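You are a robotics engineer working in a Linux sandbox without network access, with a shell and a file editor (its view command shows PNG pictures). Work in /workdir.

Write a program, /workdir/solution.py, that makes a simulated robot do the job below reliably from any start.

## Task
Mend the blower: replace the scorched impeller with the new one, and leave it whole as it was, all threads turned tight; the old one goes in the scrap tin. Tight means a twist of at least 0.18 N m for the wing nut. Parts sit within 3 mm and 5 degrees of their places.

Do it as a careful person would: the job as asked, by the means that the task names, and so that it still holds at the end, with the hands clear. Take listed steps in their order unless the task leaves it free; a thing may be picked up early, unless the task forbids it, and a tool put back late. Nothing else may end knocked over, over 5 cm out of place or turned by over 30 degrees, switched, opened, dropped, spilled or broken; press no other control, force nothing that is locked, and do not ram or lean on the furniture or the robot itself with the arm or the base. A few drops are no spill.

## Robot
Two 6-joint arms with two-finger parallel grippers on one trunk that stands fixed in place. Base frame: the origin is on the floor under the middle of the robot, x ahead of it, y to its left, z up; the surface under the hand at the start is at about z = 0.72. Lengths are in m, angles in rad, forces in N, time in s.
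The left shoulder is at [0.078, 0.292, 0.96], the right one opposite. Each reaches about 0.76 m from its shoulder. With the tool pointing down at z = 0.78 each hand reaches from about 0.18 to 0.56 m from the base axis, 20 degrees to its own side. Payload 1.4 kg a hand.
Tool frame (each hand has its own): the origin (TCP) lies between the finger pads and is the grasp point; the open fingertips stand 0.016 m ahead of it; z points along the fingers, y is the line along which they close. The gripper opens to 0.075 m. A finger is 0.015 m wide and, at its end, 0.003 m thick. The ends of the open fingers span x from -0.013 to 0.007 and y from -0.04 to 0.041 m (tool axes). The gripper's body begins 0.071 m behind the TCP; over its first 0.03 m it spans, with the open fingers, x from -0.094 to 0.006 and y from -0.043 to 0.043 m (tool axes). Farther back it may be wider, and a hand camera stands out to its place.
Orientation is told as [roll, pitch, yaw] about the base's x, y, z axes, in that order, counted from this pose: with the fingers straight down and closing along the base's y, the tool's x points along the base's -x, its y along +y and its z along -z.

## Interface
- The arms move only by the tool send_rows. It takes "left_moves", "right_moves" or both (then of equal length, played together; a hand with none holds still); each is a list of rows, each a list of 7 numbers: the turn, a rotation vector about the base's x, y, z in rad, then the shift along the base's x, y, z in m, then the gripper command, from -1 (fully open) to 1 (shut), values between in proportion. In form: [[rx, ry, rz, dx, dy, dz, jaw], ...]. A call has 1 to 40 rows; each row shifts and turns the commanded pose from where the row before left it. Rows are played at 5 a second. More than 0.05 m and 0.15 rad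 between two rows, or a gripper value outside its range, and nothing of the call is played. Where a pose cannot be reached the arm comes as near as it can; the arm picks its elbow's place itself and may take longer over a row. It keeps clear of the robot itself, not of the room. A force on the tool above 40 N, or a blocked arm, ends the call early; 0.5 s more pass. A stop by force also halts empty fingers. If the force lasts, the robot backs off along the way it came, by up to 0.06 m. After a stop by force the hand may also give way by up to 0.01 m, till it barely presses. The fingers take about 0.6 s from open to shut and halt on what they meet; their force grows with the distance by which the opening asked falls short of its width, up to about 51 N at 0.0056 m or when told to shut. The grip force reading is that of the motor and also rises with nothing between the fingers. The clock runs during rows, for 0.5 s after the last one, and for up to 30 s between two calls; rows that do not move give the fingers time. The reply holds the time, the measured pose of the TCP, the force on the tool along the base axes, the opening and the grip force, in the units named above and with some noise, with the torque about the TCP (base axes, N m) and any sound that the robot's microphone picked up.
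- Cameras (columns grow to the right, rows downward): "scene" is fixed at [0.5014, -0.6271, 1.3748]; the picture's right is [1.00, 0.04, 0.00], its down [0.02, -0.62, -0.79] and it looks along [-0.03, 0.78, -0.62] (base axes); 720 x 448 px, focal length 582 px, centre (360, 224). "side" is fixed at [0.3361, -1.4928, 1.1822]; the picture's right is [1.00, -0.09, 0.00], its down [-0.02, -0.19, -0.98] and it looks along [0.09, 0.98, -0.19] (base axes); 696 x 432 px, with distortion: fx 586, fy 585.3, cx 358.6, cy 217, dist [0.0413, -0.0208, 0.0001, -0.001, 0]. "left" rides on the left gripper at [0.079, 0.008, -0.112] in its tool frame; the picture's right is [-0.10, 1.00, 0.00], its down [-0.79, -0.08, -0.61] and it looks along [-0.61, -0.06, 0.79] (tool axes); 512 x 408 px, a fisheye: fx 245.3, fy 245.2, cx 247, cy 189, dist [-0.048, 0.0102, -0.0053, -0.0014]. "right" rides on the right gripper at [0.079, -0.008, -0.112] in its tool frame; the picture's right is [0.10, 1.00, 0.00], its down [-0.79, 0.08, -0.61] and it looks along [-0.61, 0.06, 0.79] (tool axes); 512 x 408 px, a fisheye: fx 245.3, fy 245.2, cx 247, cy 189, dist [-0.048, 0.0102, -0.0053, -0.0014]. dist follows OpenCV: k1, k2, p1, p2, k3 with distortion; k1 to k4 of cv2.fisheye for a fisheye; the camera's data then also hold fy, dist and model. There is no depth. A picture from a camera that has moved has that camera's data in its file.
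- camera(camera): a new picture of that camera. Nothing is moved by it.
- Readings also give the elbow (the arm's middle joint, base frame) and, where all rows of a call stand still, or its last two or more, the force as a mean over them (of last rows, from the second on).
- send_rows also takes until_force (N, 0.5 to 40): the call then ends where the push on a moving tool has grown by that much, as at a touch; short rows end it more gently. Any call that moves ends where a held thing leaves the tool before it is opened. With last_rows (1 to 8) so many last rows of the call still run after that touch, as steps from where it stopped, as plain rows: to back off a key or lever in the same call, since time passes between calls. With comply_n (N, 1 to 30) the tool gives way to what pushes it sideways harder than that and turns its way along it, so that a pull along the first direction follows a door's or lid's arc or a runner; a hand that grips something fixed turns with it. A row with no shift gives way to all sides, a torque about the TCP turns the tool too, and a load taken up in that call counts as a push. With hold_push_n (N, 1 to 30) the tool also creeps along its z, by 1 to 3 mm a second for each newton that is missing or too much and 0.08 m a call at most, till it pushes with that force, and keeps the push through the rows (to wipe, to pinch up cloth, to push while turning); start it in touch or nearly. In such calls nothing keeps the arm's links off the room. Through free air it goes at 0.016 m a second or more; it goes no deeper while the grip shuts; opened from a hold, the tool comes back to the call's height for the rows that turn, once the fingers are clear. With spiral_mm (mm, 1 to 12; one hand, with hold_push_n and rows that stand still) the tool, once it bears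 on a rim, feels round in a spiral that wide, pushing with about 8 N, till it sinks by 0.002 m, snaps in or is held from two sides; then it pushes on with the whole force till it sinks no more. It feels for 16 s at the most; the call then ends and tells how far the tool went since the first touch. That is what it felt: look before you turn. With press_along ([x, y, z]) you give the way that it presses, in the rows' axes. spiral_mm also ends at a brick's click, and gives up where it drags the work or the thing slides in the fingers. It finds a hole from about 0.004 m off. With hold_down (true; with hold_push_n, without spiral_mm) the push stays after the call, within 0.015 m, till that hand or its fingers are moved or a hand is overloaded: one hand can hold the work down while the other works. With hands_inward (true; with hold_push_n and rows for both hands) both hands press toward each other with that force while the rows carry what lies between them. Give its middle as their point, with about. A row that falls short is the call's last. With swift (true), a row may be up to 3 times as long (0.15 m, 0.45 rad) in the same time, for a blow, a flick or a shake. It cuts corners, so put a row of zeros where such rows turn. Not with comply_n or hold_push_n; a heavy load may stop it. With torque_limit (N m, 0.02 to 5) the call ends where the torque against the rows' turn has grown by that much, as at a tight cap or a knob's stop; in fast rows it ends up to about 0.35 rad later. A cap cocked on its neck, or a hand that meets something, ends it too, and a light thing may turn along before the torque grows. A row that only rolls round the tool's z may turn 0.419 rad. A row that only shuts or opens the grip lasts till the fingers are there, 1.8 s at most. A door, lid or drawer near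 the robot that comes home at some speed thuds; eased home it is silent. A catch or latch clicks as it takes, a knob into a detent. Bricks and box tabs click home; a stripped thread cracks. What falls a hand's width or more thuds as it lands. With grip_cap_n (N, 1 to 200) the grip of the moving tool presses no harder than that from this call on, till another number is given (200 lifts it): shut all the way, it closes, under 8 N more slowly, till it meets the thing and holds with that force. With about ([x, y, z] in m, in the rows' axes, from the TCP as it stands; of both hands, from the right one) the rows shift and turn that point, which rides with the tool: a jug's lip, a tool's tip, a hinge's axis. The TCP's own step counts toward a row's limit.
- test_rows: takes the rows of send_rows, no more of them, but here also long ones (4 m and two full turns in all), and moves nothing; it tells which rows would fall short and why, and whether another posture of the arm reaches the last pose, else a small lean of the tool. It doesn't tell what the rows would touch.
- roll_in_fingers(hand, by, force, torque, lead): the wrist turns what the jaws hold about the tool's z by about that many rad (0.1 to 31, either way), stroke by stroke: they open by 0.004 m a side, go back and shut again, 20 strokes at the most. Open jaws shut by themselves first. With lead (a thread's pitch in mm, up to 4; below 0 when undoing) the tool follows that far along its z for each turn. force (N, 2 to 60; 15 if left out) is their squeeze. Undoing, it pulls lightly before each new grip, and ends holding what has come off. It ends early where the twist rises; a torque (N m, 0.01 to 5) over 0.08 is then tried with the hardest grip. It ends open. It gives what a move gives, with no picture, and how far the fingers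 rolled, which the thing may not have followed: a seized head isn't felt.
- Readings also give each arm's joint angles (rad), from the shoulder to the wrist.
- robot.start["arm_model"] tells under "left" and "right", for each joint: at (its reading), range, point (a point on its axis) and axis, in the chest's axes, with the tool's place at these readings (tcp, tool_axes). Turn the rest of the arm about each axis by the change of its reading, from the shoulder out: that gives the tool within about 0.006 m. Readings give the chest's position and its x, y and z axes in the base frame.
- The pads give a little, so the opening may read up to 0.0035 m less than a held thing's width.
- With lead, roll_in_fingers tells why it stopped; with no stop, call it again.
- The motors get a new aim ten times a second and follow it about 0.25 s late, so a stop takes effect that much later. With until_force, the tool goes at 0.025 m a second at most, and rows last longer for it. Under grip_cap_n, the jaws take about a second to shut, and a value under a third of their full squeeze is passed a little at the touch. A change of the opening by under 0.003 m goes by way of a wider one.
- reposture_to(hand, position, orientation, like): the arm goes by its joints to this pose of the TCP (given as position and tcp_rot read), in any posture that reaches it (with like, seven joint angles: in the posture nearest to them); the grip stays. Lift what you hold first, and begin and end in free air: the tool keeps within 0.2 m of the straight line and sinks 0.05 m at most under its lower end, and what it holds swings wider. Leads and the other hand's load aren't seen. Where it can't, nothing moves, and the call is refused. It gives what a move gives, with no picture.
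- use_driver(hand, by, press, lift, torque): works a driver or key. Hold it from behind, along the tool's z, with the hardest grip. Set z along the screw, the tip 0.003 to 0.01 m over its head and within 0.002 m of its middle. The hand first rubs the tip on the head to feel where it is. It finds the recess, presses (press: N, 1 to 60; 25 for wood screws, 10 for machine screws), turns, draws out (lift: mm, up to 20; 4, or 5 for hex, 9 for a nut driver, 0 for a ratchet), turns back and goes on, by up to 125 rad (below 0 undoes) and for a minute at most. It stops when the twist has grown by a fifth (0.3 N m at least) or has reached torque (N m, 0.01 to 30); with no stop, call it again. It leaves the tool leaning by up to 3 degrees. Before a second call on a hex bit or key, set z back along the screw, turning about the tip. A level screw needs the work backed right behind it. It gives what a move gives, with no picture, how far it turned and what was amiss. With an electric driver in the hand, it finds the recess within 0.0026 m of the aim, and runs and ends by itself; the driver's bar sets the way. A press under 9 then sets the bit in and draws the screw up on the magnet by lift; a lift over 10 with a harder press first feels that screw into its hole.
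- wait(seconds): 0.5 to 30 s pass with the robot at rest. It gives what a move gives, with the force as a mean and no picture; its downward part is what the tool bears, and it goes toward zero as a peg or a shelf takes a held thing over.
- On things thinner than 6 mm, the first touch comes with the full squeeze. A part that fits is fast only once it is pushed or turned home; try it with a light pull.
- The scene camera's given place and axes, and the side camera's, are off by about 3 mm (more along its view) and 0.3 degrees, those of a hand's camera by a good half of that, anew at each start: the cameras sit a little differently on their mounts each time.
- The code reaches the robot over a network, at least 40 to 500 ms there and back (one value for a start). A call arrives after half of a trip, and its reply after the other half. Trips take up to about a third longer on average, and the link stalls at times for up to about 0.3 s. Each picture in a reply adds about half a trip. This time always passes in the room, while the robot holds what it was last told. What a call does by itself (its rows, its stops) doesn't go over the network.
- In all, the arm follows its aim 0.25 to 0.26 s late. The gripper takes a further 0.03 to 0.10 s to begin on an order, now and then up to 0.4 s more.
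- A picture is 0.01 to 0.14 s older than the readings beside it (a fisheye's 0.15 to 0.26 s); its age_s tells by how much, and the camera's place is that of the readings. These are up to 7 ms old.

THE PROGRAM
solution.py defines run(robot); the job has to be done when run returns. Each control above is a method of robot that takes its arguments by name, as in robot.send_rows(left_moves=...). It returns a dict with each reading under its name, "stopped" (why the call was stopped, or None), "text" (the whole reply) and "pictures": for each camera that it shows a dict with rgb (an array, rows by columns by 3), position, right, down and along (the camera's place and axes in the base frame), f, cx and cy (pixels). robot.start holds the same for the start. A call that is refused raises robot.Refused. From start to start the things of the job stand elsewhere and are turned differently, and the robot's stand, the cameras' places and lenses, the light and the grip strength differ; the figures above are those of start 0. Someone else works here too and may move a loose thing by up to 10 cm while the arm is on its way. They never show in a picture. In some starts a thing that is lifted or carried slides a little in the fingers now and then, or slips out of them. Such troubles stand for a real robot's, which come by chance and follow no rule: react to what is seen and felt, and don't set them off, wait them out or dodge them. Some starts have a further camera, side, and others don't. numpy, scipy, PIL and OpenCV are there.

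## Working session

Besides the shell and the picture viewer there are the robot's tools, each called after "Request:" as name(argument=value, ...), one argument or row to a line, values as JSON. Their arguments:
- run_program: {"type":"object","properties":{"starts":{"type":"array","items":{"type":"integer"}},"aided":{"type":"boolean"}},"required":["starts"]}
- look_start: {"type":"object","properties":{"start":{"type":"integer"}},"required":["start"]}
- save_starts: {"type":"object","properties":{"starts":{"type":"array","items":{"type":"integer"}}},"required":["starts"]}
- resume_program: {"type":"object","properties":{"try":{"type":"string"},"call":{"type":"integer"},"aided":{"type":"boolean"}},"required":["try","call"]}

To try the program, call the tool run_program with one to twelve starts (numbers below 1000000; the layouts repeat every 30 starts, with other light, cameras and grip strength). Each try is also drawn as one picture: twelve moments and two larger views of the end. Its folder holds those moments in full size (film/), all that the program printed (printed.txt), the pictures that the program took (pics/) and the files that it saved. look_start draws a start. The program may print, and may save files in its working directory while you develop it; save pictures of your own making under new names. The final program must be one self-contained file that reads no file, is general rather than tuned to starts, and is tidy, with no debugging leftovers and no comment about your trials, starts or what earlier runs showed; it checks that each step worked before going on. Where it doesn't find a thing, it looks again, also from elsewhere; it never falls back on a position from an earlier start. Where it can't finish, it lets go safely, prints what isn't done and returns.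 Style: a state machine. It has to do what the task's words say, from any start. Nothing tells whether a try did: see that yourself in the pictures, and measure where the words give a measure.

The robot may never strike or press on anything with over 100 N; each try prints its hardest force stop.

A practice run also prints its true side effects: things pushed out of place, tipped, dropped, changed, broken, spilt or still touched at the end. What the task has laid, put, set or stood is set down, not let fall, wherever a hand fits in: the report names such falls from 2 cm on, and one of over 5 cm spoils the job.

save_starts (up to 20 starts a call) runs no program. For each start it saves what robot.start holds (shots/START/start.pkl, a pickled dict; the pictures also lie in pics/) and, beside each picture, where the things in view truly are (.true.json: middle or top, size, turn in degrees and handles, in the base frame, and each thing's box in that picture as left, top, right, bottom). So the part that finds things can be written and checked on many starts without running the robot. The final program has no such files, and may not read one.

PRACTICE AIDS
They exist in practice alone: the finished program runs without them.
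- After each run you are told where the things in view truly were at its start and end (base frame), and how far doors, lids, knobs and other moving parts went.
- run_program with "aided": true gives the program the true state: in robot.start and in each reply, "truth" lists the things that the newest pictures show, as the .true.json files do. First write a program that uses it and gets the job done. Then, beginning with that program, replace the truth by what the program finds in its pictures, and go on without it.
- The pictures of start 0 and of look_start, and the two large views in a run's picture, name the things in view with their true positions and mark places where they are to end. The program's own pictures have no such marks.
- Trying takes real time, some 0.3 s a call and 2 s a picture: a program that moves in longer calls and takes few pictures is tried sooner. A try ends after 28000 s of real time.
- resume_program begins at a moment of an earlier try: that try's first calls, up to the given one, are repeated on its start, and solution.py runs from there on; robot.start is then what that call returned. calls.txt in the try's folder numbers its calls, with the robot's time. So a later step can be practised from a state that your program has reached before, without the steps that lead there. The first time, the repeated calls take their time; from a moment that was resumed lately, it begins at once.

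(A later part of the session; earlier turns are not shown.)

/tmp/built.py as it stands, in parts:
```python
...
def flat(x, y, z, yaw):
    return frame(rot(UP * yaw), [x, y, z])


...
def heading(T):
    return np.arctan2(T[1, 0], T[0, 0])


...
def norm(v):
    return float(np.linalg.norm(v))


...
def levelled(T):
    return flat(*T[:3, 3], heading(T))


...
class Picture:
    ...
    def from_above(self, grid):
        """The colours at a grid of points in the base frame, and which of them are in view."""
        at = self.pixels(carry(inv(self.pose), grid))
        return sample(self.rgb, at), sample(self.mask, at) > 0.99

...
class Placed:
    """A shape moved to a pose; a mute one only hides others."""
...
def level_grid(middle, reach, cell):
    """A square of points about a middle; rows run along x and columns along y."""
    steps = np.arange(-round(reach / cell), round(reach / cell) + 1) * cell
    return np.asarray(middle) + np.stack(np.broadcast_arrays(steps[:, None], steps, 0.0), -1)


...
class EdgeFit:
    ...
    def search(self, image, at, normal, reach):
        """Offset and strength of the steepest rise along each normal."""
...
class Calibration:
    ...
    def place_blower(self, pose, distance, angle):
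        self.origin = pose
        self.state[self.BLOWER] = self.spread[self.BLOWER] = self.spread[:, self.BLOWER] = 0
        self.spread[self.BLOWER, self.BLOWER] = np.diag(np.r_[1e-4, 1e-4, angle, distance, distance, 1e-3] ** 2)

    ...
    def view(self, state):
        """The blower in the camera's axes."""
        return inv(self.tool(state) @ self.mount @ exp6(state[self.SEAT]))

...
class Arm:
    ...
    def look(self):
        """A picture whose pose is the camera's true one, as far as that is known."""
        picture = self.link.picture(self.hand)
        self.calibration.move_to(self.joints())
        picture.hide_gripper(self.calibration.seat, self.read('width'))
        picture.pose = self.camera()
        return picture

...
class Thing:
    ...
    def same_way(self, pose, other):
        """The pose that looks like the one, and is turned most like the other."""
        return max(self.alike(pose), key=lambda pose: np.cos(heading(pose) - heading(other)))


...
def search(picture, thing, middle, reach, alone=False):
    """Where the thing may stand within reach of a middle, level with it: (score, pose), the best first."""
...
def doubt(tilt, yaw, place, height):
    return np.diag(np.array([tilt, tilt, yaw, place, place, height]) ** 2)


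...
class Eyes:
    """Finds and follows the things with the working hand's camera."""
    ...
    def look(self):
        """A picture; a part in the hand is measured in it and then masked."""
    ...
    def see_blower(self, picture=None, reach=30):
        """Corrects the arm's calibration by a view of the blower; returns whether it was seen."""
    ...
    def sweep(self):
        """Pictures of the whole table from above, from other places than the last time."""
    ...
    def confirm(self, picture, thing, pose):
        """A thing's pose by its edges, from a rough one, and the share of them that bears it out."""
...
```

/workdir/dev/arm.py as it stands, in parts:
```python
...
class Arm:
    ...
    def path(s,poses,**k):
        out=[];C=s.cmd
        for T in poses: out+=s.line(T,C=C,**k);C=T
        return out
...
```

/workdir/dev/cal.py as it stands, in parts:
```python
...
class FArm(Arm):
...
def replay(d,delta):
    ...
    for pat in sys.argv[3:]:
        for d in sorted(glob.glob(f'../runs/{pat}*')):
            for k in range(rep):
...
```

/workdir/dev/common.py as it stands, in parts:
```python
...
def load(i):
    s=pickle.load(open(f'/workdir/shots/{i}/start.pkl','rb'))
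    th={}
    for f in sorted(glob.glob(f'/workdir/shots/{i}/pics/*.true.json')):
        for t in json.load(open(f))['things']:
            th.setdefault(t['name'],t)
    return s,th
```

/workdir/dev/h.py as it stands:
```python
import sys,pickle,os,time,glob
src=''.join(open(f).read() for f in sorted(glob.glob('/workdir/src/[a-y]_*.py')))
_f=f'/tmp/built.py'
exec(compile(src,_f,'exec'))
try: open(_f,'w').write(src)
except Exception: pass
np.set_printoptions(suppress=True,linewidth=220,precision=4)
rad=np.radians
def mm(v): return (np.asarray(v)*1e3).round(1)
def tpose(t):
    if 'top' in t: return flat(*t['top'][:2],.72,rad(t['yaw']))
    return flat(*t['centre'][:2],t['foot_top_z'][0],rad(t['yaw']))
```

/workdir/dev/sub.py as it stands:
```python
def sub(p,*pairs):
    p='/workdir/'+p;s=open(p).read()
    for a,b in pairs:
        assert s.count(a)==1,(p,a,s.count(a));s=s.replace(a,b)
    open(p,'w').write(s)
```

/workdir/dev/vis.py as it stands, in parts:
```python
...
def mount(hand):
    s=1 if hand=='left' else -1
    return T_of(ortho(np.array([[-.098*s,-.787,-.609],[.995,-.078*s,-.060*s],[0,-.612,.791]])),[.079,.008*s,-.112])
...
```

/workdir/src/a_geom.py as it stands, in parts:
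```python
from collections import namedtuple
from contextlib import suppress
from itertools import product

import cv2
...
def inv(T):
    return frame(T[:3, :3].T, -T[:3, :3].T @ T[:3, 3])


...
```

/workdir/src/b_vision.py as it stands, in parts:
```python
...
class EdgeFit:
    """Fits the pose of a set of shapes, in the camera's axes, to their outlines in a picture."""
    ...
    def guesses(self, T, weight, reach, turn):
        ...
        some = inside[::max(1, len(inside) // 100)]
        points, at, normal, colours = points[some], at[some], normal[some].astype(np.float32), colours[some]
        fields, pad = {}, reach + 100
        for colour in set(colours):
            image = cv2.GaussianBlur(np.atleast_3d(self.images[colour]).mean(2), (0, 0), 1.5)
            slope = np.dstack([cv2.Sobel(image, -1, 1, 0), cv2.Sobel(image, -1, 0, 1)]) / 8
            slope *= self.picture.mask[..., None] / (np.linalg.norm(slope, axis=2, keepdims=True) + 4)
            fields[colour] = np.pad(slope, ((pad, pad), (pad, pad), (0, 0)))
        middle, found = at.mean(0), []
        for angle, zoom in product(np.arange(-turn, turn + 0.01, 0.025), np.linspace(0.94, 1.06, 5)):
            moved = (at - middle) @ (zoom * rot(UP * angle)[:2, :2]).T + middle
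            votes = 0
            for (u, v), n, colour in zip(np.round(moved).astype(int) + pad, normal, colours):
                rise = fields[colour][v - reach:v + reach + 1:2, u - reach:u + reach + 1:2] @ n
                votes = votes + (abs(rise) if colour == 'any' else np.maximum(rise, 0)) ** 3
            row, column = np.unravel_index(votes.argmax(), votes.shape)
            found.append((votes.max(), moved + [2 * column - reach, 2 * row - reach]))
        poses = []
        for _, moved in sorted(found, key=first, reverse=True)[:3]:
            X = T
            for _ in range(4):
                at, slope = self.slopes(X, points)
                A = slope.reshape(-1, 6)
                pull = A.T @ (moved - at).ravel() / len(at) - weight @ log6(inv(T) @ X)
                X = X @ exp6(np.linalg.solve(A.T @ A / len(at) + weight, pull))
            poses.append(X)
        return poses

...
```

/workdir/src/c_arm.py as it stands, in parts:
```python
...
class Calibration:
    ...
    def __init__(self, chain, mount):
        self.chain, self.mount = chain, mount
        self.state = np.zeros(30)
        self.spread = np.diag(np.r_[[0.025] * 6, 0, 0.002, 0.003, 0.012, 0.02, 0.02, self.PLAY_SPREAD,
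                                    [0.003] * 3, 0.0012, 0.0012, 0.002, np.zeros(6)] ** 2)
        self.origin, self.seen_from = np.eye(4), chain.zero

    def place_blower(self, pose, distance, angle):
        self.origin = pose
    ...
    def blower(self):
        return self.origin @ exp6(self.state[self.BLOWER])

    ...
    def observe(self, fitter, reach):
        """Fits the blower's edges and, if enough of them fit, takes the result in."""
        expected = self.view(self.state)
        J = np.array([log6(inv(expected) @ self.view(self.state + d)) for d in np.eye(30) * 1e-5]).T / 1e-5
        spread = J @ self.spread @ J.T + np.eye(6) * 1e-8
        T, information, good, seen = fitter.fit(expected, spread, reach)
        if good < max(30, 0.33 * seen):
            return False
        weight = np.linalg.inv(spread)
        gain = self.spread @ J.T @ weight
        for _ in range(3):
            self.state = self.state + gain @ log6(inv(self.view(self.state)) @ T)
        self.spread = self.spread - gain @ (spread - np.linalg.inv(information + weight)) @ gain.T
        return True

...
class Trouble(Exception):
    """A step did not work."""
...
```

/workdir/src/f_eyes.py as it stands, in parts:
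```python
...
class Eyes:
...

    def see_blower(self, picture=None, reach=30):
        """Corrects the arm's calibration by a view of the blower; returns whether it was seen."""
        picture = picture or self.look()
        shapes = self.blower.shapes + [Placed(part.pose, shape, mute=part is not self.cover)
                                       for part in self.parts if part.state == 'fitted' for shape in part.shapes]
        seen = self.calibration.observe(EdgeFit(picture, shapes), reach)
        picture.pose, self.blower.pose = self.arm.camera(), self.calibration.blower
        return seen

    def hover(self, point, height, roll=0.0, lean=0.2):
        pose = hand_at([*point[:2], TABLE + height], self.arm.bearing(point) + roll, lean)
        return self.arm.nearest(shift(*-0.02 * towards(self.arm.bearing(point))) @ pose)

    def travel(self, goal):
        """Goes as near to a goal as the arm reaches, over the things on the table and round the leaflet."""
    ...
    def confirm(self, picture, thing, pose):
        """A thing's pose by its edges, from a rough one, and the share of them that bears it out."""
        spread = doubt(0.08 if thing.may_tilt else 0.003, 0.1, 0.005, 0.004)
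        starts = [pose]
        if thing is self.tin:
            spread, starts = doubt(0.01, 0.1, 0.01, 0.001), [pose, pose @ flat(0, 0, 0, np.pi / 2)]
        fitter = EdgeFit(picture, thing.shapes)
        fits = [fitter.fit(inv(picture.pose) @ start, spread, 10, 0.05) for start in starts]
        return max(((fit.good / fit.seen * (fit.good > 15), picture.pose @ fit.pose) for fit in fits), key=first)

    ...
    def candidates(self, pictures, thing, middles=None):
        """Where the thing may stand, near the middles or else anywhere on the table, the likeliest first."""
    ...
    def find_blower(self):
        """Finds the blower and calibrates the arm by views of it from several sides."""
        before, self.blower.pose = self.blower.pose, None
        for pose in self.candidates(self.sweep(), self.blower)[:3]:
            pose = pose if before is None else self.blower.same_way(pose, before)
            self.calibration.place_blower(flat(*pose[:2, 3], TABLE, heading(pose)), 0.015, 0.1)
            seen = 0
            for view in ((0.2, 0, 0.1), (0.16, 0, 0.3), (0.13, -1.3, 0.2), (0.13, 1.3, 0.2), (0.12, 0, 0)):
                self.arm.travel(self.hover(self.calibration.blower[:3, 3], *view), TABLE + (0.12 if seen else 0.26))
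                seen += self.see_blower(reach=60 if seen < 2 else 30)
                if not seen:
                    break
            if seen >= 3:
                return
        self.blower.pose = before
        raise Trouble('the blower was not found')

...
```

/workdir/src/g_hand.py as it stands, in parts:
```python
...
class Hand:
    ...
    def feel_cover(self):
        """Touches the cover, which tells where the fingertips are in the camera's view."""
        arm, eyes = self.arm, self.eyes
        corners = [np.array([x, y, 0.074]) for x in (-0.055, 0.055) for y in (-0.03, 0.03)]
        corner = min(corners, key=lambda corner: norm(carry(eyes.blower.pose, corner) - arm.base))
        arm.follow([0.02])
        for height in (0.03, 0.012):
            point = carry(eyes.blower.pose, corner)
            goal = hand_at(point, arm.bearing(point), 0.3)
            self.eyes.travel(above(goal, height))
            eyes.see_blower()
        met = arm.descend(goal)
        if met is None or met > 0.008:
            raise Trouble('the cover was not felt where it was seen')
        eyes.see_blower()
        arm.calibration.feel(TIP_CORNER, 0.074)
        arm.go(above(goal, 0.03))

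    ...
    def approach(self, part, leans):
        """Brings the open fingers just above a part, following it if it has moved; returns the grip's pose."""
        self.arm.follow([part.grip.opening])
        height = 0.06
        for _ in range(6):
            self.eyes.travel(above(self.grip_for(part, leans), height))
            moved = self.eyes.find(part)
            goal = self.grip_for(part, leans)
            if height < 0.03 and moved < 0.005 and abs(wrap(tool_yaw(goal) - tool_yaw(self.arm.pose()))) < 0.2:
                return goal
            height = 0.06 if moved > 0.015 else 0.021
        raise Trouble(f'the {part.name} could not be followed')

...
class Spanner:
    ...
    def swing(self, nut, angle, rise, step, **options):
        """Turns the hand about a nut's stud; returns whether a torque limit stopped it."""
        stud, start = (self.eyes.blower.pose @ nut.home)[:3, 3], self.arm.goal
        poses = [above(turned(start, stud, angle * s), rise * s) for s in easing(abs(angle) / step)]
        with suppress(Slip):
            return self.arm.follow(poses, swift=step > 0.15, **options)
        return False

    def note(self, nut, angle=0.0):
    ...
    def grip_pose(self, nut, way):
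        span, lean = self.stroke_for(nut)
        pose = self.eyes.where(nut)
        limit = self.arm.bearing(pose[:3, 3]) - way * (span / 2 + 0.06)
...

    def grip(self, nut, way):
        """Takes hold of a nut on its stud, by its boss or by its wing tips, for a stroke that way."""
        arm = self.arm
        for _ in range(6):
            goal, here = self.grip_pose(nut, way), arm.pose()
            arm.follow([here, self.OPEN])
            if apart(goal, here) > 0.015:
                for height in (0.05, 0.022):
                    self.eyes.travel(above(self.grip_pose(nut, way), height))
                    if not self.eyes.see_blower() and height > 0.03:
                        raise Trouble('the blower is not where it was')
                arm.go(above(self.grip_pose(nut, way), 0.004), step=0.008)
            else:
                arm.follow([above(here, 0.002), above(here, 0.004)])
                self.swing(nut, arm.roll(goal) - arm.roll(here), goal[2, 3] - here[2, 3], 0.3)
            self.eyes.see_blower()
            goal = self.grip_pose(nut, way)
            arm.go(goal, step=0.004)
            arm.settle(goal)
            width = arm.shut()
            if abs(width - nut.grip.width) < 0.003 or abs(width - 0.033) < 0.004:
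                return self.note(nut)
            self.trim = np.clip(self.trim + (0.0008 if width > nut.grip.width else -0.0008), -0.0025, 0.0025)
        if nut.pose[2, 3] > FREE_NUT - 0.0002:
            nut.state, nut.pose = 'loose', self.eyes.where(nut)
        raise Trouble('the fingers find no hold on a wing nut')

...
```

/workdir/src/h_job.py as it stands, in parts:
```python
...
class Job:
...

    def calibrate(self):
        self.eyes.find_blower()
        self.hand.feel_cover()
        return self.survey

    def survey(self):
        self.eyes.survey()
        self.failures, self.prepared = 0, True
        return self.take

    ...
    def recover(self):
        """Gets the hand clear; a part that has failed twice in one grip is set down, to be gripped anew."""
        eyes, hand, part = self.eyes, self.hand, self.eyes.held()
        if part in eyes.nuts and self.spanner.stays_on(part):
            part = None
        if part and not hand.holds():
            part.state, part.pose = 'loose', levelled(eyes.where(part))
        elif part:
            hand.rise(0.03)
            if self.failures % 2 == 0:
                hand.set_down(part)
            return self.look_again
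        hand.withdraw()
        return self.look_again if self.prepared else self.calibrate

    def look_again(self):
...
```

```bash
cd /workdir/dev; (python cal.py 0.012 2 022 > /tmp/c1.txt 2>&1 &  python cal.py 0.012 2 023 > /tmp/c2.txt 2>&1; wait); cat /tmp/c1.txt /tmp/c2.txt
```

```text
022_start30 True 0.69  0.81  0.52  0.83  0.83  0.81  0.80  0.77  [57.2 30.8 75. ] 7.9s
022_start30 True 0.67  0.82  0.53  0.83  0.83  0.81  0.80  0.76  [57.2 30.8 75.1] 7.7s
022_start31 True 0.66  0.82  0.69  0.86  0.95  0.71  0.70  0.68  [55.5 28.3 75.6] 6.9s
022_start31 True 0.66  0.83  0.69  0.86  0.95  0.71  0.70  0.67  [55.5 28.3 75.6] 7.0s
022_start32 True 0.80  0.83  0.56  0.88  0.88  0.78  0.77  0.71  [55.4 30.2 74.4] 8.8s
022_start32 True 0.80  0.83  0.56  0.87  0.88  0.78  0.77  0.72  [55.4 30.2 74.4] 8.7s
022_start33 True 0.74  0.81  0.54  0.79  0.78  0.73  0.74  0.69  [ 55.8 -29.9  76.7] 7.5s
022_start33 True 0.74  0.81  0.53  0.79  0.78  0.73  0.74  0.69  [ 55.8 -29.8  76.6] 7.0s
022_start34 True 0.81  0.57  0.47  0.79  0.93  0.84  0.85  0.84  [54.8 29.8 74.1] 8.0s
022_start34 True 0.78  0.54  0.45  0.79  0.91  0.84  0.85  0.85  [54.6 29.6 74.3] 8.6s
022_start35 True 0.73  0.66  0.46  0.77  0.93  0.90  0.89  0.86  [55.5 30.1 76.3] 7.6s
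022_start35 True 0.72  0.66  0.46  0.78  0.93  0.90  0.89  0.87  [55.4 30.2 76.2] 7.8s
022_start36 True 0.63  0.83  0.75  0.84  0.79  0.80  0.78  0.79  [55.8 28.8 75.8] 7.0s
022_start36 True 0.63  0.83  0.75  0.84  0.79  0.80  0.78  0.79  [55.8 28.8 75.8] 6.8s
022_start37 True 0.86  0.86  0.55  0.76  0.97  0.70  0.68  0.63  [ 55.9 -30.5  73.8] 7.5s
022_start37 True 0.86  0.85  0.55  0.77  0.97  0.70  0.68  0.63  [ 55.9 -30.6  73.9] 7.3s
022_start38 True 0.60  0.77  0.56  0.79  0.79  0.76  0.72  0.74  [55.  29.1 75.2] 7.7s
022_start38 True 0.60  0.77  0.55  0.79  0.79  0.76  0.72  0.74  [55.  29.  75.3] 7.2s
022_start39 True 0.74  0.75  0.48  0.83  0.86  0.78  0.85  0.86  [56.5 31.2 76.4] 8.6s
022_start39 True 0.75  0.75  0.48  0.83  0.86  0.78  0.85  0.86  [56.5 31.1 76.3] 8.6s
022_start40 True 0.84  0.88  0.50  0.77  0.92  0.72  0.69  0.70  [ 55.2 -29.6  75.7] 7.2s
022_start40 True 0.84  0.88  0.50  0.78  0.92  0.72  0.69  0.70  [ 55.2 -29.6  75.5] 6.4s
022_start41 True 0.69  0.90  0.87  0.94  0.89  0.90  0.81  0.87  [57.  29.5 75.9] 6.8s
022_start41 True 0.69  0.90  0.87  0.95  0.89  0.90  0.81  0.87  [57.  29.4 76. ] 7.0s
023_start42 True 0.65  0.69  0.55  0.75  0.82  0.74  0.74  0.74  [55.8 30.2 74.1] 7.6s
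023_start42 True 0.65  0.67  0.54  0.75  0.82  0.73  0.74  0.74  [55.6 30.1 74. ] 7.5s
023_start43 True 0.84  0.87  0.57  0.80  0.94  0.80  0.81  0.80  [ 55.1 -30.7  77.7] 5.8s
023_start43 True 0.84  0.86  0.57  0.80  0.94  0.80  0.81  0.80  [ 55.1 -30.7  77.7] 6.0s
023_start44 True 0.78  0.84  0.54  0.76  0.85  0.78  0.78  0.78  [ 55.  -31.4  77.2] 7.3s
023_start44 True 0.77  0.84  0.54  0.76  0.85  0.78  0.78  0.78  [ 55.  -31.4  77.3] 6.3s
023_start45 False  [201.8 504.5 999.8] 5.4s
023_start45 True 0.77  0.63  0.57  0.79  0.86  0.58  0.56  0.57  [ 54.5 -29.5  75.1] 7.5s
023_start46 True 0.84  0.72  0.46  0.86  0.81  0.86  0.84  0.83  [54.2 29.8 78.3] 6.6s
023_start46 True 0.84  0.72  0.46  0.86  0.82  0.86  0.84  0.83  [54.3 29.8 78.7] 6.3s
023_start47 True 0.54  0.80  0.67  0.78  0.70  0.62  0.60  0.58  [54.3 29.1 76.2] 7.0s
023_start47 True 0.54  0.80  0.67  0.78  0.70  0.61  0.60  0.58  [54.3 29.1 76.2] 6.6s
023_start48 True 0.69  0.86  0.57  0.85  0.96  0.83  0.82  0.82  [ 55.1 -29.7  76.3] 7.6s
023_start48 True 0.69  0.86  0.57  0.85  0.96  0.83  0.83  0.82  [ 55.2 -29.7  76.5] 7.2s
023_start49 True 0.83  0.89  0.58  0.82  0.91  0.80  0.80  0.84  [ 55.5 -29.4  76.5] 7.6s
023_start49 True 0.83  0.89  0.58  0.82  0.91  0.80  0.79  0.83  [ 55.7 -29.6  76.6] 7.4s
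023_start50 True 0.81  0.82  0.56  0.78  0.80  0.68  0.70  0.67  [54.9 28.8 76.7] 7.5s
023_start50 True 0.81  0.82  0.56  0.78  0.80  0.67  0.70  0.67  [55.  28.7 76.8] 7.5s
023_start51 True 0.53  0.64  0.45  0.78  0.90  0.60  0.56  0.55  [ 55.6 -30.5  75.6] 7.8s
023_start51 True 0.53  0.64  0.44  0.78  0.90  0.60  0.56  0.55  [ 55.6 -30.5  75.6] 7.5s
023_start52 True 0.78  0.83  0.53  0.83  0.79  0.77  0.80  0.78  [75.9 38.  76.4] 7.2s
023_start52 True 0.78  0.83  0.52  0.83  0.80  0.77  0.80  0.78  [75.9 38.  76.1] 6.0s
023_start53 True 0.81  0.76  0.81  0.85  0.78  0.69  0.67  0.69  [54.3 28.6 75.9] 6.1s
023_start53 True 0.80  0.83  0.81  0.85  0.78  0.68  0.67  0.69  [54.3 28.7 76.2] 6.1s
```

```bash
cd /workdir/dev; cat > a1.py <<'E'
from cal import *
for d,dl in (('../runs/023_start52',0),('../runs/023_start45',0),('../runs/023_start51',0),('../runs/023_start47',0)):
    arm=FArm(d,0);e=Eyes(arm);ps=e.sweep()
    t=[t for t in arm.L['truth'] if t['name']=='blue fan cover'] 
    for n in arm.ns[:12]:
        t=t or [t for t in pickle.load(open(f'{d}/looks/{n}.pkl','rb'))['truth'] if t['name']=='blue fan cover']
    print(d,t[0]['centre'],t[0]['yaw'])
    middles = [middle for middle in level_grid([0.45, 0.2, TABLE], 0.44, 0.22).reshape(-1, 3) if middle[0] > 0.1 and norm((middle - arm.base)[:2]) < .7]
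    for i,p in enumerate(ps):
        for m in middles:
            if p.from_above(level_grid(m, 0.1, 0.05))[1].any():
                for s,pose in search(p,e.blower,m,.12):
                    b,P=e.confirm(p,e.blower,pose);print('  ',i,round(s,2),round(b,2),mm(pose[:3,3]),round(np.degrees(heading(pose))),mm(P[:3,3]),round(np.degrees(heading(P))))
    L=pickle.load(open(f'{d}/looks/15.pkl','rb'));print(' real',mm(L['B'][:3,3]),np.degrees(heading(L['B'])))
E
python a1.py
```

```text
../runs/023_start52 [0.4, 0.133, 0.799] -34.0
   0 0.74 0.35 [389.  147.5 720. ] 147 [383.4 151.7 718.7] 146
   0 0.76 0.35 [387.3 150.4 720. ] 147 [383.4 151.7 718.6] 146
   0 0.34 0.15 [615.3 278.  720. ] 95 [626.6 276.2 740.5] 96
   1 0.4 0.15 [ 103.1 -381.5  720. ] 90 [ 104.3 -391.9  734.1] 89
   1 0.35 0.13 [ 106.  -292.5  720. ] 90 [ 106.6 -297.5  727.6] 89
   1 0.7 0.28 [400.6 154.8 720. ] 147 [390.2 159.5 724.4] 146
   1 0.74 0.28 [399.7 157.  720. ] 143 [395.1 154.8 728.4] 146
   1 0.4 0.23 [680.9 269.3 720. ] 119 [681.8 259.8 718.3] 114
   2 0.72 0.33 [383.1 139.5 720. ] 147 [380.3 139.3 711.1] 147
   2 0.54 0.27 [348.1 157.  720. ] 145 [363.2 150.  706.7] 146
   2 0.72 0.34 [380.  141.9 720. ] 145 [380.1 139.6 712.2] 147
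   2 0.74 0.33 [380.7 138.  720. ] 147 [380.1 139.5 711.9] 147
   2 0.51 0.31 [404.1 132.2 720. ] 150 [388.3 133.  706.1] 147
   2 0.41 0.19 [618.2 262.7 720. ] 98 [633.  270.2 733.8] 96
   3 0.67 0.44 [383.1 127.1 720. ] 147 [375.8 129.4 726.3] 147
   3 0.51 0.27 [335.  154.8 720. ] 147 [349.4 146.8 726.9] 146
   3 0.71 0.44 [382.9 127.3 720. ] 149 [375.8 129.4 726.3] 147
   3 0.7 0.44 [383.6 127.1 720. ] 147 [375.8 129.4 726.3] 147
   3 0.35 0.16 [597.8 255.4 720. ] 135 [594.7 258.1 721.6] 138
   4 0.61 0.38 [389.  108.1 720. ] 147 [379.6 119.4 737.9] 146
   4 0.68 0.38 [390.9 106.9 720. ] 147 [379.7 119.3 737.8] 146
   4 0.68 0.38 [390.9 107.4 720. ] 147 [379.6 119.3 737.8] 146
   4 0.5 0.15 [369.8 134.4 720. ] 134 [389.6 124.1 727.6] 138
   4 0.34 0.14 [640.8 232.8 720. ] 150 [641.  224.9 719.8] 147
   5 0.33 0.21 [640.1 219.7 720. ] 128 [642.7 223.2 719.4] 129
 real [375.5 128.9 720. ] 146.7258656043802
../runs/023_start45 [0.396, 0.052, 0.799] -18.0
   0 0.32 0.13 [ 106.  -410.6  720. ] 93 [ 106.6 -410.5  719.9] 91
   0 0.58 0.33 [400.6  22.3 720. ] 162 [398.4  32.2 728. ] 164
   0 0.57 0.33 [401.9  22.3 720. ] 162 [398.9  31.9 726.9] 164
   0 0.48 0.17 [368.3  46.9 720. ] 72 [368.4  58.1 713.3] 74
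   0 0.42 0.2 [752.4 160.6 720. ] 102 [746.6 156.4 715.3] 97
   1 0.32 0.13 [ 106.  -387.3  720. ] 93 [ 109.6 -387.   720. ] 92
   1 0.64 0.36 [389.   25.2 720. ] 162 [377.8  36.1 746.3] 163
   1 0.46 0.15 [359.8  55.6 720. ] 72 [368.   71.8 719.2] 68
   1 0.64 0.36 [391.7  25.9 720. ] 162 [377.9  36.1 746.1] 163
   1 0.47 0.16 [358.9  55.6 720. ] 72 [357.9  73.4 718.4] 74
   1 0.35 0.17 [722.5 150.4 720. ] 120 [734.6 154.3 734.4] 117
   2 0.58 0.36 [400.6  28.1 720. ] 158 [408.5  37.9 731.3] 164
   2 0.6 0.35 [414.3  25.9 720. ] 162 [408.6  37.8 731. ] 164
   2 0.55 0.36 [413.5  29.4 720. ] 164 [408.6  37.8 731.1] 164
   2 0.34 0.16 [723.2 226.2 720. ] 0 [715.  206.6 719.2] 11
   3 0.52 0.22 [386.   42.7 720. ] 160 [401.7  40.1 709.4] 162
   3 0.55 0.37 [421.6  32.5 720. ] 162 [417.3  42.9 727.8] 163
   3 0.54 0.36 [417.2  32.3 720. ] 162 [417.3  42.9 727.9] 163
   3 0.33 0.19 [737.1 208.  720. ] 168 [734.6 202.3 718.9] 172
   4 0.63 0.23 [450.   43.4 720. ] 157 [434.4  57.8 709.6] 155
   4 0.63 0.29 [430.3  55.6 720. ] 157 [421.8  61.3 730.1] 161
   4 0.35 0.21 [814.4 146.8 720. ] 138 [821.5 140.7 732.6] 142
 real [379.   35.4 720. ] 163.43640601771398
../runs/023_start51 [0.389, 0.017, 0.799] -19.0
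   0 0.33 0.12 [ 100.2 -226.1  720. ] 90 [ 105.3 -226.1  720. ] 89
   0 0.56 0.35 [400.6   3.3 720. ] 160 [401.2   8.5 720. ] 160
   0 0.58 0.35 [404.8   2.6 720. ] 162 [401.3   8.4 719.8] 160
   0 0.47 0.12 [366.9  19.4 720. ] 134 [356.6  10.1 718.1] 131
   0 0.36 0.16 [607.5 394.5 720. ] 18 [613.6 397.3 730.3] 17
   0 0.36 0.2 [667.1 223.3 720. ] 3 [677.  224.8 731.2] 4
   0 0.36 0.16 [624.1 400.3 720. ] 18 [623.7 402.4 719.1] 17
   1 0.34 0.11 [ 117.7 -197.7  720. ] 90 [ 119.3 -196.7  719.6] 89
   1 0.33 0.11 [ 117.7 -266.2  720. ] 90 [ 118.4 -265.6  719.7] 89
   1 0.66 0.34 [400.6  -6.1 720. ] 157 [400.2   1.2 725.3] 160
   1 0.34 0.11 [ 118.4 -190.6  720. ] 90 [ 119.4 -189.3  719.4] 89
   1 0.65 0.33 [404.8  -6.9 720. ] 158 [400.3   1.1 725.1] 160
   1 0.47 0.18 [450.  -30.2 720. ] 153 [439.4 -36.3 708.5] 151
   1 0.44 0.15 [637.2 237.9 720. ] 102 [643.2 250.9 726.8] 104
   2 0.56 0.38 [400.6  13.5 720. ] 160 [398.9  18.4 715. ] 160
   2 0.61 0.38 [401.1  12.8 720. ] 162 [398.9  18.3 714.9] 160
   2 0.43 0.11 [358.1  39.1 720. ] 119 [357.2  34.6 716.5] 122
   2 0.49 0.17 [361.8  29.4 720. ] 76 [351.5  12.1 713.1] 70
   2 0.34 0.15 [583.4 343.4 720. ] 104 [579.3 339.7 732.6] 109
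   2 0.27 0.1 [526.6 409.1 720. ] 104 [539.  423.1 728.2] 101
   2 0.36 0.17 [664.2 227.7 720. ] 5 [668.2 235.3 725.4] 8
   2 0.33 0.15 [614.6 394.5 720. ] 12 [615.3 400.5 720.1] 17
   2 0.31 0.18 [689.7 650.2 720. ] 120 [691.  651.9 717.1] 119
   3 0.61 0.34 [391.1  23.8 720. ] 160 [393.4  24.3 708.2] 160
   3 0.56 0.34 [391.9  29.4 720. ] 165 [393.3  24.5 708.5] 160
   3 0.65 0.34 [393.9  23.  720. ] 162 [393.5  24.2 708. ] 160
   3 0.52 0.16 [358.9  55.6 720. ] 67 [357.2  64.5 718.1] 70
   3 0.33 0.12 [553.5 326.9 720. ] 95 [561.9 328.9 716.5] 94
   3 0.33 0.12 [555.7 327.4 720. ] 93 [562.4 329.  715.9] 94
   3 0.29 0.12 [562.3 426.6 720. ] 67 [562.4 424.3 717.9] 69
   3 0.33 0.13 [557.7 326.9 720. ] 93 [562.8 329.  715.5] 94
   3 0.31 0.15 [600.7 410.5 720. ] 27 [602.  407.  721.7] 19
   3 0.34 0.13 [694.1 678.6 720. ] 37 [688.7 674.6 713.4] 34
   4 0.41 0.12 [405.5  73.3 720. ] 125 [408.2  71.1 721.9] 121
   4 0.4 0.14 [400.4  73.1 720. ] 136 [405.8  71.7 722.5] 131
   4 0.32 0.16 [568.9 338.5 720. ] 110 [564.7 344.6 719.9] 108
   4 0.31 0.16 [568.1 336.9 720. ] 108 [565.3 342.9 715.9] 106
   4 0.31 0.16 [563.5 331.2 720. ] 104 [565.9 327.1 723.8] 107
   4 0.32 0.15 [678.8 550.3 720. ] 93 [677.  549.4 719.8] 93
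   5 0.32 0.12 [542.6 305.  720. ] 134 [539.8 307.  719.6] 135
   5 0.32 0.13 [539.  308.4 720. ] 135 [551.7 296.3 736.2] 139
   5 0.32 0.12 [543.1 304.3 720. ] 135 [539.8 306.8 719.6] 135
 real [399.8  18.3 720. ] 159.79624970483096
../runs/023_start47 [0.391, 0.001, 0.799] -60.0
   0 0.32 0.15 [ 114.8 -410.6  720. ] 93 [ 116.4 -421.   739.6] 91
   0 0.28 0.12 [ 111.9 -285.9  720. ] 93 [ 114.1 -285.8  720. ] 91
   0 0.44 0.21 [394.8  10.6 720. ] 16 [405.8  23.8 713.7] 30
   0 0.42 0.28 [441.3 -69.4 720. ] 123 [449.  -55.1 706.8] 120
   0 0.61 0.34 [411.4 -23.6 720. ] 123 [404.2 -18.9 724.9] 121
   0 0.55 0.25 [390.9  12.8 720. ] 123 [391.9   1.3 725.4] 121
   0 0.44 0.23 [440.5 -65.9 720. ] 123 [425.1 -53.1 719.6] 121
   0 0.43 0.2 [748.8 157.  720. ] 93 [743.3 159.4 712.7] 92
   1 0.3 0.13 [ 121.4 -390.2  720. ] 90 [ 123.3 -390.   720. ] 91
   1 0.46 0.15 [368.5   1.9 720. ] 27 [364.1  -1.2 709.9] 32
   1 0.67 0.37 [404.1 -26.6 720. ] 120 [397.2 -23.8 720.4] 121
   1 0.52 0.32 [423.8 -52.8 720. ] 121 [442.6 -52.2 709.9] 122
   1 0.51 0.26 [380.7  12.8 720. ] 130 [384.8  -3.8 721.2] 121
   1 0.34 0.21 [785.2 101.  720. ] 153 [770.8  97.1 703.3] 136
   1 0.35 0.16 [738.5 173.8 720. ] 135 [738.  172.8 713.6] 137
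   2 0.6 0.39 [417.2 -13.4 720. ] 120 [405.5   4.3 745.2] 121
   2 0.55 0.28 [393.9  25.9 720. ] 120 [398.6  13.4 726.5] 121
   2 0.46 0.27 [440.5 -52.8 720. ] 120 [432.1 -41.1 728.7] 122
   2 0.34 0.14 [712.3 232.8 720. ] -10 [705.5 223.9 716.7] -2
   3 0.67 0.34 [420.8  -4.  720. ] 120 [415.4   2.4 723.3] 121
   3 0.58 0.28 [393.9  39.1 720. ] 120 [402.6  24.3 724.3] 121
   3 0.46 0.29 [447.8 -52.8 720. ] 120 [438.1 -35.9 723.3] 120
   3 0.62 0.36 [399.7  29.4 720. ] 120 [414.3   3.8 725.2] 121
   3 0.34 0.18 [713.8 219.7 720. ] 165 [711.3 210.2 718.8] 168
   4 0.46 0.42 [436.1  42.7 720. ] 127 [414.8  17.4 718.3] 121
   4 0.47 0.22 [436.9  49.8 720. ] 136 [431.2  43.  719.6] 132
   4 0.36 0.2 [753.1 167.2 720. ] 123 [743.7 165.4 719.4] 131
   5 0.3 0.24 [751.7 193.4 720. ] 157 [756.9 196.9 723.8] 168
 real [394.9  -3.5 720. ] 120.93565368289156
```

```bash
cd /workdir/dev; cat sub.py; cat > a2.py <<'E'
# first-view lock-on stress test
from cal import *
rng=np.random.default_rng(int(sys.argv[1]));bad=tot=0;t0=time.process_time()
for pat in sys.argv[2:]:
  for d in sorted(glob.glob(f'../runs/{pat}*')):
    f='/tmp/first_'+d[8:]+'.pkl'
    if not os.path.exists(f):
        ok,log,e=replay(d,0);pickle.dump((log[0][4],log[0][2],log[0][3]),open(f,'wb'))
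    T,good,seen=pickle.load(open(f,'rb'));res=[]
    for k in range(5):
        arm=FArm(d,0);arm.i=5;e=Eyes(arm);p=arm.look();c=arm.calibration
        B=levelled(p.pose@T);dq=rng.normal(0,1,6)*[.02,.025,.025,.025,.02,.02]
        true=arm.chain.pose(arm.q)@c.mount;err=arm.chain.pose(arm.q+dq)@c.mount@inv(true)
        # pretend the blower is seen with this arm error: keep only its height and tilt part
        W=err@true@T;arm.q=arm.q+dq;c.seen_from=arm.q
        c.place_blower(flat(*(W[:2,3]+rng.normal(0,.012,2)),TABLE,heading(W)+rng.normal(0,.03)),.015,.1)
        e.see_blower(p,60);V=c.view(c.state);m=norm((V-T)[:3,3]);res.append(f'{(W[2,3]-TABLE)*1e3:4.0f}:{m*1e3:3.0f}'+('*' if m>.008 else ' '));bad+=m>.008;tot+=1
    print(d[8:],f'{good/seen:.2f}',*res,flush=True)
print('bad',bad,tot,time.process_time()-t0)
E
(python a2.py 1 022 > /tmp/c1.txt 2>&1 &  python a2.py 2 023 > /tmp/c2.txt 2>&1; wait); cat /tmp/c1.txt /tmp/c2.txt
```

```text
def sub(p,*pairs):
    p='/workdir/'+p;s=open(p).read()
    for a,b in pairs:
        assert s.count(a)==1,(p,a,s.count(a));s=s.replace(a,b)
    open(p,'w').write(s)
022_start30 0.67  -11:  0    -4:  0     3:  0    -3:  0    18:  0 
022_start31 0.65    2:  0     5:  0     0:  0   -10:  0    25:  0 
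022_start32 0.80   -1:  0    -0:  0     6:  0     4:  0     1:  0 
022_start33 0.74   10:  0     6:  0    -6:  0    -6:  0     0:  0 
022_start34 0.81    9:  0     3:  0     6:  0    16:  0     8:  0 
022_start35 0.72   10:  0     5:  0   -17:  0     3:  0    26:  0 
022_start36 0.63    7:  0   -11:  0     4:  0   -23:  0    -7:  0 
022_start37 0.87   19:  0    20:  0    -4:  0     6:  0    -8:  0 
022_start38 0.60   -7:  0   -11:  0    -9:  0    -4:  0    -0:  0 
022_start39 0.74   -6:  2   -11:  1     4:  0     4:  0   -13:  1 
022_start40 0.84   -3:  0   -21:  0    -9:  0    -7:  0   -16:  0 
022_start41 0.69   10:  0    -7:  0    12:  0   -33:  0     4:  0 
bad 0 60 109.582776931
023_start42 0.65    7:  1    -9:  0    -0:  2    22:  0    -2:  2 
023_start43 0.84  -11:  0   -29:  0    -4:  0    -9:  0   -14:  0 
023_start44 0.77    0:  0    12:  0    -1:  0   -13:  0     9:  0 
023_start45 0.76  -15:  0     4:  0     7:  0    21:  0     7:  0 
023_start46 0.84   11:  0   -15:  0    11:  0   -11:  0   -27:  0 
023_start47 0.54   18:  0     8:  0    -3:  0    11:  0     4:  0 
023_start48 0.69    1:  0     9:  0    -7:  0     2:  0     5:  0 
023_start49 0.83   22:  0     0:  0    -4:  0     6:  0    -8:  0 
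023_start50 0.81   -1:  0    -5:  0     4:  0    -7:  0    -3:  0 
023_start51 0.53   21:  0     9:  0    21:  0    -4:  0    12:  0 
023_start52 0.78  -11: 35*   -9:  0    -7:  0    -2:  0     6:  0 
023_start53 0.80   -2:  0    -1:  0     7:  0     5:  0     5:  0 
bad 1 60 99.75739758399999
```

```bash
cd /workdir/dev; python - <<'E'
from sub import sub
sub('src/b_vision.py',
("""        middle, found = at.mean(0), []
        for angle, zoom in product(np.arange(-turn, turn + 0.01, 0.025), np.linspace(0.94, 1.06, 5)):
""","""        middle, found, zooms = at.mean(0), [], max(2, reach // 15)
        for angle, zoom in product(np.arange(-turn, turn + 0.01, 0.025), 1 + 0.03 * np.arange(-zooms, zooms + 1)):
"""),
("""        poses = []
        for _, moved in sorted(found, key=first, reverse=True)[:3]:
            X = T
""","""        poses, outlines = [], []
        for _, moved in sorted(found, key=first, reverse=True):
            if len(outlines) <= zooms and all(abs(moved - other).max() > 4 for other in outlines):
                outlines.append(moved)
        for moved in outlines:
            X = T
"""))
E
cat > a3.py <<'E'
from cal import *
d='../runs/023_start52';T,good,seen=pickle.load(open('/tmp/first_023_start52.pkl','rb'))
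arm=FArm(d,0);arm.i=5;e=Eyes(arm);p=arm.look();c=arm.calibration
L=pickle.load(open(f'{d}/looks/15.pkl','rb'));c.place_blower(L['B'],.015,.1)
ref=EdgeFit.refine
def spy(s,*a,**k):
    r=ref(s,*a,**k);print(mm((a[0]-T)[:3,3]),mm((r.pose-T)[:3,3]),round(r.good),r.seen);return r
EdgeFit.refine=spy
print(e.see_blower(p,60))
E
python a3.py
```

```text
[-19.    5.9  -7.4] [-19.8   0.7  -0.1] 69 446
[ -0.3   0.8 -26.5] [ -0.2   4.9 -34.3] 143 244
[ 5.9  2.2 -1.7] [-0. -0.  0.] 202 259
[ -2.6   4.5 -32.4] [ -0.1   4.9 -34.3] 143 245
[ -0.2  14.3 -12.3] [-0.  0. -0.] 202 259
[ 4.2 -0.3 -2.8] [-0. -0.  0.] 202 259
True
```

```bash
cd /workdir/dev; python - <<'E'
from sub import sub
sub('src/c_arm.py',
("""        self.chain, self.mount = chain, mount
        self.state = np.zeros(30)
""","""        self.chain, self.mount = chain, mount
        self.origin, self.seen_from = np.eye(4), chain.zero
        self.forget()

    def forget(self):
        self.state = np.zeros(30)
"""),
("""                                    [0.003] * 3, 0.0012, 0.0012, 0.002, np.zeros(6)] ** 2)
        self.origin, self.seen_from = np.eye(4), chain.zero
""","""                                    [0.003] * 3, 0.0012, 0.0012, 0.002, np.zeros(6)] ** 2)
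"""),
('''        """Fits the blower's edges and, if enough of them fit, takes the result in."""''',
 '''        """Fits the blower's edges and takes the result in; returns the share that fits, or 0 if too few do."""'''),
("""            return False
        weight = np.linalg.inv(spread)""","""            return 0
        weight = np.linalg.inv(spread)"""),
("""@ gain.T
        return True""","""@ gain.T
        return good / seen"""))
sub('src/f_eyes.py',
('''    def see_blower(self, picture=None, reach=30):
        """Corrects the arm's calibration by a view of the blower; returns whether it was seen."""
        picture = picture or self.look()
        shapes = self.blower.shapes + [Placed(part.pose, shape, mute=part is not self.cover)
                                       for part in self.parts if part.state == 'fitted' for shape in part.shapes]
        seen = self.calibration.observe(EdgeFit(picture, shapes), reach)
''','''    def fitter(self, picture, thing):
        """An edge fit for a thing; the blower's takes in the parts that are on it."""
        fitted = [part for part in self.parts if part.state == 'fitted' and thing is self.blower]
        return EdgeFit(picture, thing.shapes + [Placed(part.pose, shape, mute=part is not self.cover)
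                                                for part in fitted for shape in part.shapes])

    def see_blower(self, picture=None, reach=30):
        """Corrects the arm's calibration by a view of the blower; returns how well it was seen, 0 if not at all."""
        picture = picture or self.look()
        seen = self.calibration.observe(self.fitter(picture, self.blower), reach)
'''),
("""        fitter = EdgeFit(picture, thing.shapes)
        fits =""","""        elif thing is self.blower:
            spread = doubt(0.03, 0.1, 0.015, 0.015)
        fitter = self.fitter(picture, thing)
        fits ="""),
("""        before, self.blower.pose = self.blower.pose, None
        for pose in self.candidates(self.sweep(), self.blower)[:3]:
            pose = pose if before is None else self.blower.same_way(pose, before)
            self.calibration.place_blower(flat(*pose[:2, 3], TABLE, heading(pose)), 0.015, 0.1)
            seen = 0
            for view in ((0.2, 0, 0.1), (0.16, 0, 0.3), (0.13, -1.3, 0.2), (0.13, 1.3, 0.2), (0.12, 0, 0)):
                self.arm.travel(self.hover(self.calibration.blower[:3, 3], *view), TABLE + (0.12 if seen else 0.26))
                seen += self.see_blower(reach=60 if seen < 2 else 30)
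                if not seen:
                    break
            if seen >= 3:
                return
""","""        before, self.blower.pose, calibration = self.blower.pose, None, self.calibration
        for pose in self.candidates(self.sweep(), self.blower)[:3]:
            pose = pose if before is None else self.blower.same_way(pose, before)
            known, seen = deepcopy(vars(calibration)), []
            calibration.place_blower(flat(*pose[:2, 3], TABLE, heading(pose)), 0.02, 0.1)
            for view in ((0.2, 0, 0.1), (0.16, 0, 0.3), (0.13, -1.3, 0.2), (0.13, 1.3, 0.2), (0.12, 0, 0)):
                self.arm.travel(self.hover(calibration.blower[:3, 3], *view), TABLE + (0.12 if seen else 0.26))
                seen.append(self.see_blower(reach=60 if len(seen) < 2 else 30))
                if not any(seen):
                    break
            if np.mean(seen[-3:]) > 0.48:
                return
            vars(calibration).update(known)
"""))
sub('src/g_hand.py',
("""        if met is None or met > 0.008:
            raise Trouble('the cover was not felt where it was seen')
        eyes.see_blower()
""","""        if met is None or met > 0.008 or not eyes.see_blower():
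            raise Trouble('the cover was not felt where it was seen')
"""))
sub('src/a_geom.py',("from contextlib import suppress\n","from contextlib import suppress\nfrom copy import deepcopy\n"))
E
python a1.py 2>&1 | awk '/runs|real/{print;next} $3>0.25' | cut -c1-100
```

```text
../runs/023_start52 [0.4, 0.133, 0.799] -34.0
   0 0.74 0.64 [389.  147.5 720. ] 147 [385.5 149.6 698.7] 146
   0 0.76 0.64 [387.3 150.4 720. ] 147 [385.5 149.6 698.7] 146
   1 0.7 0.55 [400.6 154.8 720. ] 147 [395.7 158.  701.5] 146
   1 0.74 0.55 [399.7 157.  720. ] 143 [395.6 158.  701.6] 146
   2 0.72 0.62 [383.1 139.5 720. ] 147 [379.6 138.6 701.2] 146
   2 0.54 0.39 [348.1 157.  720. ] 145 [354.3 151.3 728.4] 146
   2 0.72 0.63 [380.  141.9 720. ] 145 [379.6 138.6 701.2] 146
   2 0.74 0.63 [380.7 138.  720. ] 147 [379.6 138.6 701.1] 146
   2 0.51 0.62 [404.1 132.2 720. ] 150 [379.7 138.5 701.1] 146
   3 0.67 0.66 [383.1 127.1 720. ] 147 [380.  125.3 704.6] 146
   3 0.51 0.41 [335.  154.8 720. ] 147 [362.3 137.5 706.8] 146
   3 0.71 0.66 [382.9 127.3 720. ] 149 [380.  125.2 704.6] 146
   3 0.7 0.66 [383.6 127.1 720. ] 147 [380.  125.2 704.6] 146
   4 0.61 0.52 [389.  108.1 720. ] 147 [385.4 112.  715.9] 146
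   4 0.68 0.53 [390.9 106.9 720. ] 147 [385.5 112.  715.8] 146
   4 0.68 0.53 [390.9 107.4 720. ] 147 [385.4 112.  715.9] 146
   4 0.5 0.31 [369.8 134.4 720. ] 134 [382.6 120.1 722.4] 137
 real [375.5 128.9 720. ] 146.7258656043802
../runs/023_start45 [0.396, 0.052, 0.799] -18.0
   0 0.58 0.58 [400.6  22.3 720. ] 162 [397.7  32.1 730.4] 163
   0 0.57 0.58 [401.9  22.3 720. ] 162 [397.7  32.1 730.4] 163
   1 0.64 0.58 [389.   25.2 720. ] 162 [386.6  32.1 725.1] 163
   1 0.46 0.27 [359.8  55.6 720. ] 72 [365.7  72.3 700.6] 73
   1 0.64 0.58 [391.7  25.9 720. ] 162 [386.6  32.1 725.1] 163
   1 0.47 0.27 [358.9  55.6 720. ] 72 [365.6  72.5 700.8] 73
   2 0.58 0.55 [400.6  28.1 720. ] 158 [408.8  37.  732.3] 163
   2 0.6 0.55 [414.3  25.9 720. ] 162 [408.8  37.  732.3] 163
   2 0.55 0.55 [413.5  29.4 720. ] 164 [408.8  37.  732.3] 163
   3 0.52 0.33 [386.   42.7 720. ] 160 [394.8  49.9 731.3] 162
   3 0.55 0.62 [421.6  32.5 720. ] 162 [416.9  44.1 732.6] 163
   3 0.54 0.62 [417.2  32.3 720. ] 162 [416.9  44.1 732.6] 163
   4 0.63 0.49 [450.   43.4 720. ] 157 [418.2  68.9 734.7] 162
   4 0.63 0.49 [430.3  55.6 720. ] 157 [417.7  69.3 735.2] 162
 real [379.   35.4 720. ] 163.43640601771398
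../runs/023_start51 [0.389, 0.017, 0.799] -19.0
   0 0.56 0.6 [400.6   3.3 720. ] 160 [401.6   8.9 721.8] 160
   0 0.58 0.61 [404.8   2.6 720. ] 162 [401.6   8.9 721.8] 160
   0 0.36 0.28 [667.1 223.3 720. ] 3 [651.  225.8 755.8] 3
   1 0.66 0.58 [400.6  -6.1 720. ] 157 [400.1   1.3 727.6] 160
   1 0.65 0.58 [404.8  -6.9 720. ] 158 [400.1   1.3 727.6] 160
   1 0.47 0.4 [450.  -30.2 720. ] 153 [406.1  -1.3 724.8] 160
   2 0.56 0.61 [400.6  13.5 720. ] 160 [399.7  18.3 714.1] 160
   2 0.61 0.61 [401.1  12.8 720. ] 162 [399.7  18.3 714.1] 160
   3 0.61 0.62 [391.1  23.8 720. ] 160 [394.3  24.6 706.9] 160
   3 0.56 0.62 [391.9  29.4 720. ] 165 [394.3  24.6 707. ] 160
   3 0.65 0.62 [393.9  23.  720. ] 162 [394.3  24.6 706.9] 160
   3 0.34 0.39 [694.1 678.6 720. ] 37 [711.6 653.6 732.3] 18
   4 0.4 0.28 [400.4  73.1 720. ] 136 [384.2  48.8 700.3] 148
 real [399.8  18.3 720. ] 159.79624970483096
../runs/023_start47 [0.391, 0.001, 0.799] -60.0
   0 0.42 0.46 [441.3 -69.4 720. ] 123 [409.6 -27.4 724.9] 121
   0 0.61 0.59 [411.4 -23.6 720. ] 123 [403.7 -18.5 728.7] 121
   0 0.55 0.59 [390.9  12.8 720. ] 123 [403.6 -18.4 728.8] 121
   0 0.44 0.4 [440.5 -65.9 720. ] 123 [474.1 -87.6 668.6] 122
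   1 0.67 0.55 [404.1 -26.6 720. ] 120 [395.6 -23.3 726.1] 121
   1 0.52 0.55 [423.8 -52.8 720. ] 121 [395.6 -23.3 726. ] 121
   1 0.51 0.37 [380.7  12.8 720. ] 130 [383.7  -3.6 726.5] 121
   2 0.6 0.61 [417.2 -13.4 720. ] 120 [411.7  -7.5 726.8] 121
   2 0.55 0.34 [393.9  25.9 720. ] 120 [400.2  11.3 734.5] 121
   2 0.46 0.5 [440.5 -52.8 720. ] 120 [415.1 -13.  724.7] 121
   3 0.67 0.58 [420.8  -4.  720. ] 120 [415.6   2.3 723.2] 121
   3 0.58 0.46 [393.9  39.1 720. ] 120 [410.2  10.7 726.9] 121
   3 0.46 0.49 [447.8 -52.8 720. ] 120 [418.9  -3.1 721.8] 121
   3 0.62 0.58 [399.7  29.4 720. ] 120 [415.5   2.5 723.4] 121
   4 0.46 0.54 [436.1  42.7 720. ] 127 [408.8  23.  727.6] 121
   4 0.47 0.43 [436.9  49.8 720. ] 136 [415.8  18.8 708.8] 122
   5 0.3 0.27 [751.7 193.4 720. ] 157 [766.6 192.6 707.5] 167
 real [394.9  -3.5 720. ] 120.93565368289156
```

```bash
cd /workdir/dev; python - <<'E'
from sub import sub
sub('src/a_geom.py',("from copy import deepcopy\n",""))
sub('src/f_eyes.py',
("known, seen = deepcopy(vars(calibration)), []","known, seen = (calibration.origin, calibration.state.copy(), calibration.spread.copy()), []"),
("            vars(calibration).update(known)\n","            calibration.origin, calibration.state, calibration.spread = known\n"))
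sub('src/g_hand.py',
("for x in (-0.055, 0.055) for y in (-0.03, 0.03)]","for x in (-0.051, 0.051) for y in (-0.03, 0.03)]"),
("""        for _ in range(6):
            goal, here = self.grip_pose(nut, way), arm.pose()""","""        for twist in (0, 0, np.pi / 4, np.pi / 4, np.pi / 4, np.pi / 4):
            goal, here = self.grip_pose(nut, way), arm.pose()"""),
("""-0.0025, 0.0025)
""","""-0.0025, 0.0025)
            nut.pose = nut.pose @ flat(0, 0, 0, twist)
"""))
sub('src/h_job.py',
("""    def calibrate(self):
""","""    def calibrate(self):
        self.arm.calibration.forget()
        self.prepared, self.spanner.trim = False, 0.0
"""),
("        self.failures, self.prepared = 0, True\n        return self.take","        self.prepared = True\n        return self.take"),
("""        return self.look_again if self.prepared else self.calibrate
""","""        anew = not self.prepared or (self.failures == 2 and part is None and self.steps[0][0].state == 'fitted')
        return self.calibrate if anew else self.look_again
"""))
E
sed -n '/def recover/,/def give_up/p' ../src/h_job.py
```

```text
    def recover(self):
        """Gets the hand clear; a part that has failed twice in one grip is set down, to be gripped anew."""
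        eyes, hand, part = self.eyes, self.hand, self.eyes.held()
        if part in eyes.nuts and self.spanner.stays_on(part):
            part = None
        if part and not hand.holds():
            part.state, part.pose = 'loose', levelled(eyes.where(part))
        elif part:
            hand.rise(0.03)
            if self.failures % 2 == 0:
                hand.set_down(part)
            return self.look_again
        hand.withdraw()
        anew = not self.prepared or (self.failures == 2 and part is None and self.steps[0][0].state == 'fitted')
        return self.calibrate if anew else self.look_again

    def look_again(self):
        (part, place), eyes = self.steps[0], self.eyes
        if not sum(eyes.see_blower(picture) for picture in eyes.views_of(eyes.blower)):
            eyes.find_blower()
            eyes.survey()
        if place == 'in the tin':
            eyes.seek(eyes.tin)
        if part.state == 'loose':
            eyes.seek(part)
        if place == 'in the tin' and eyes.in_tin(part):
            return self.step_done
        return self.deliver if part.state == 'held' else self.take

    def give_up(self):
```

```bash
cd /workdir/dev; python - <<'E'
from sub import sub
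sub('src/h_job.py',
("(self.failures == 2 and part is None and self.steps[0][0].state == 'fitted')","(self.failures == 3 and eyes.cover.state == 'fitted')"))
E
(python cal.py 0.015 1 020 021 > /tmp/c1.txt 2>&1 &  python cal.py 0.015 1 022 023 > /tmp/c2.txt 2>&1; wait); cat /tmp/c1.txt /tmp/c2.txt | awk '{print $1,$2,$3,$4,$5,$6,$7,$8,$NF}' | column -c 200
```

```text
bash: column: command not found
```

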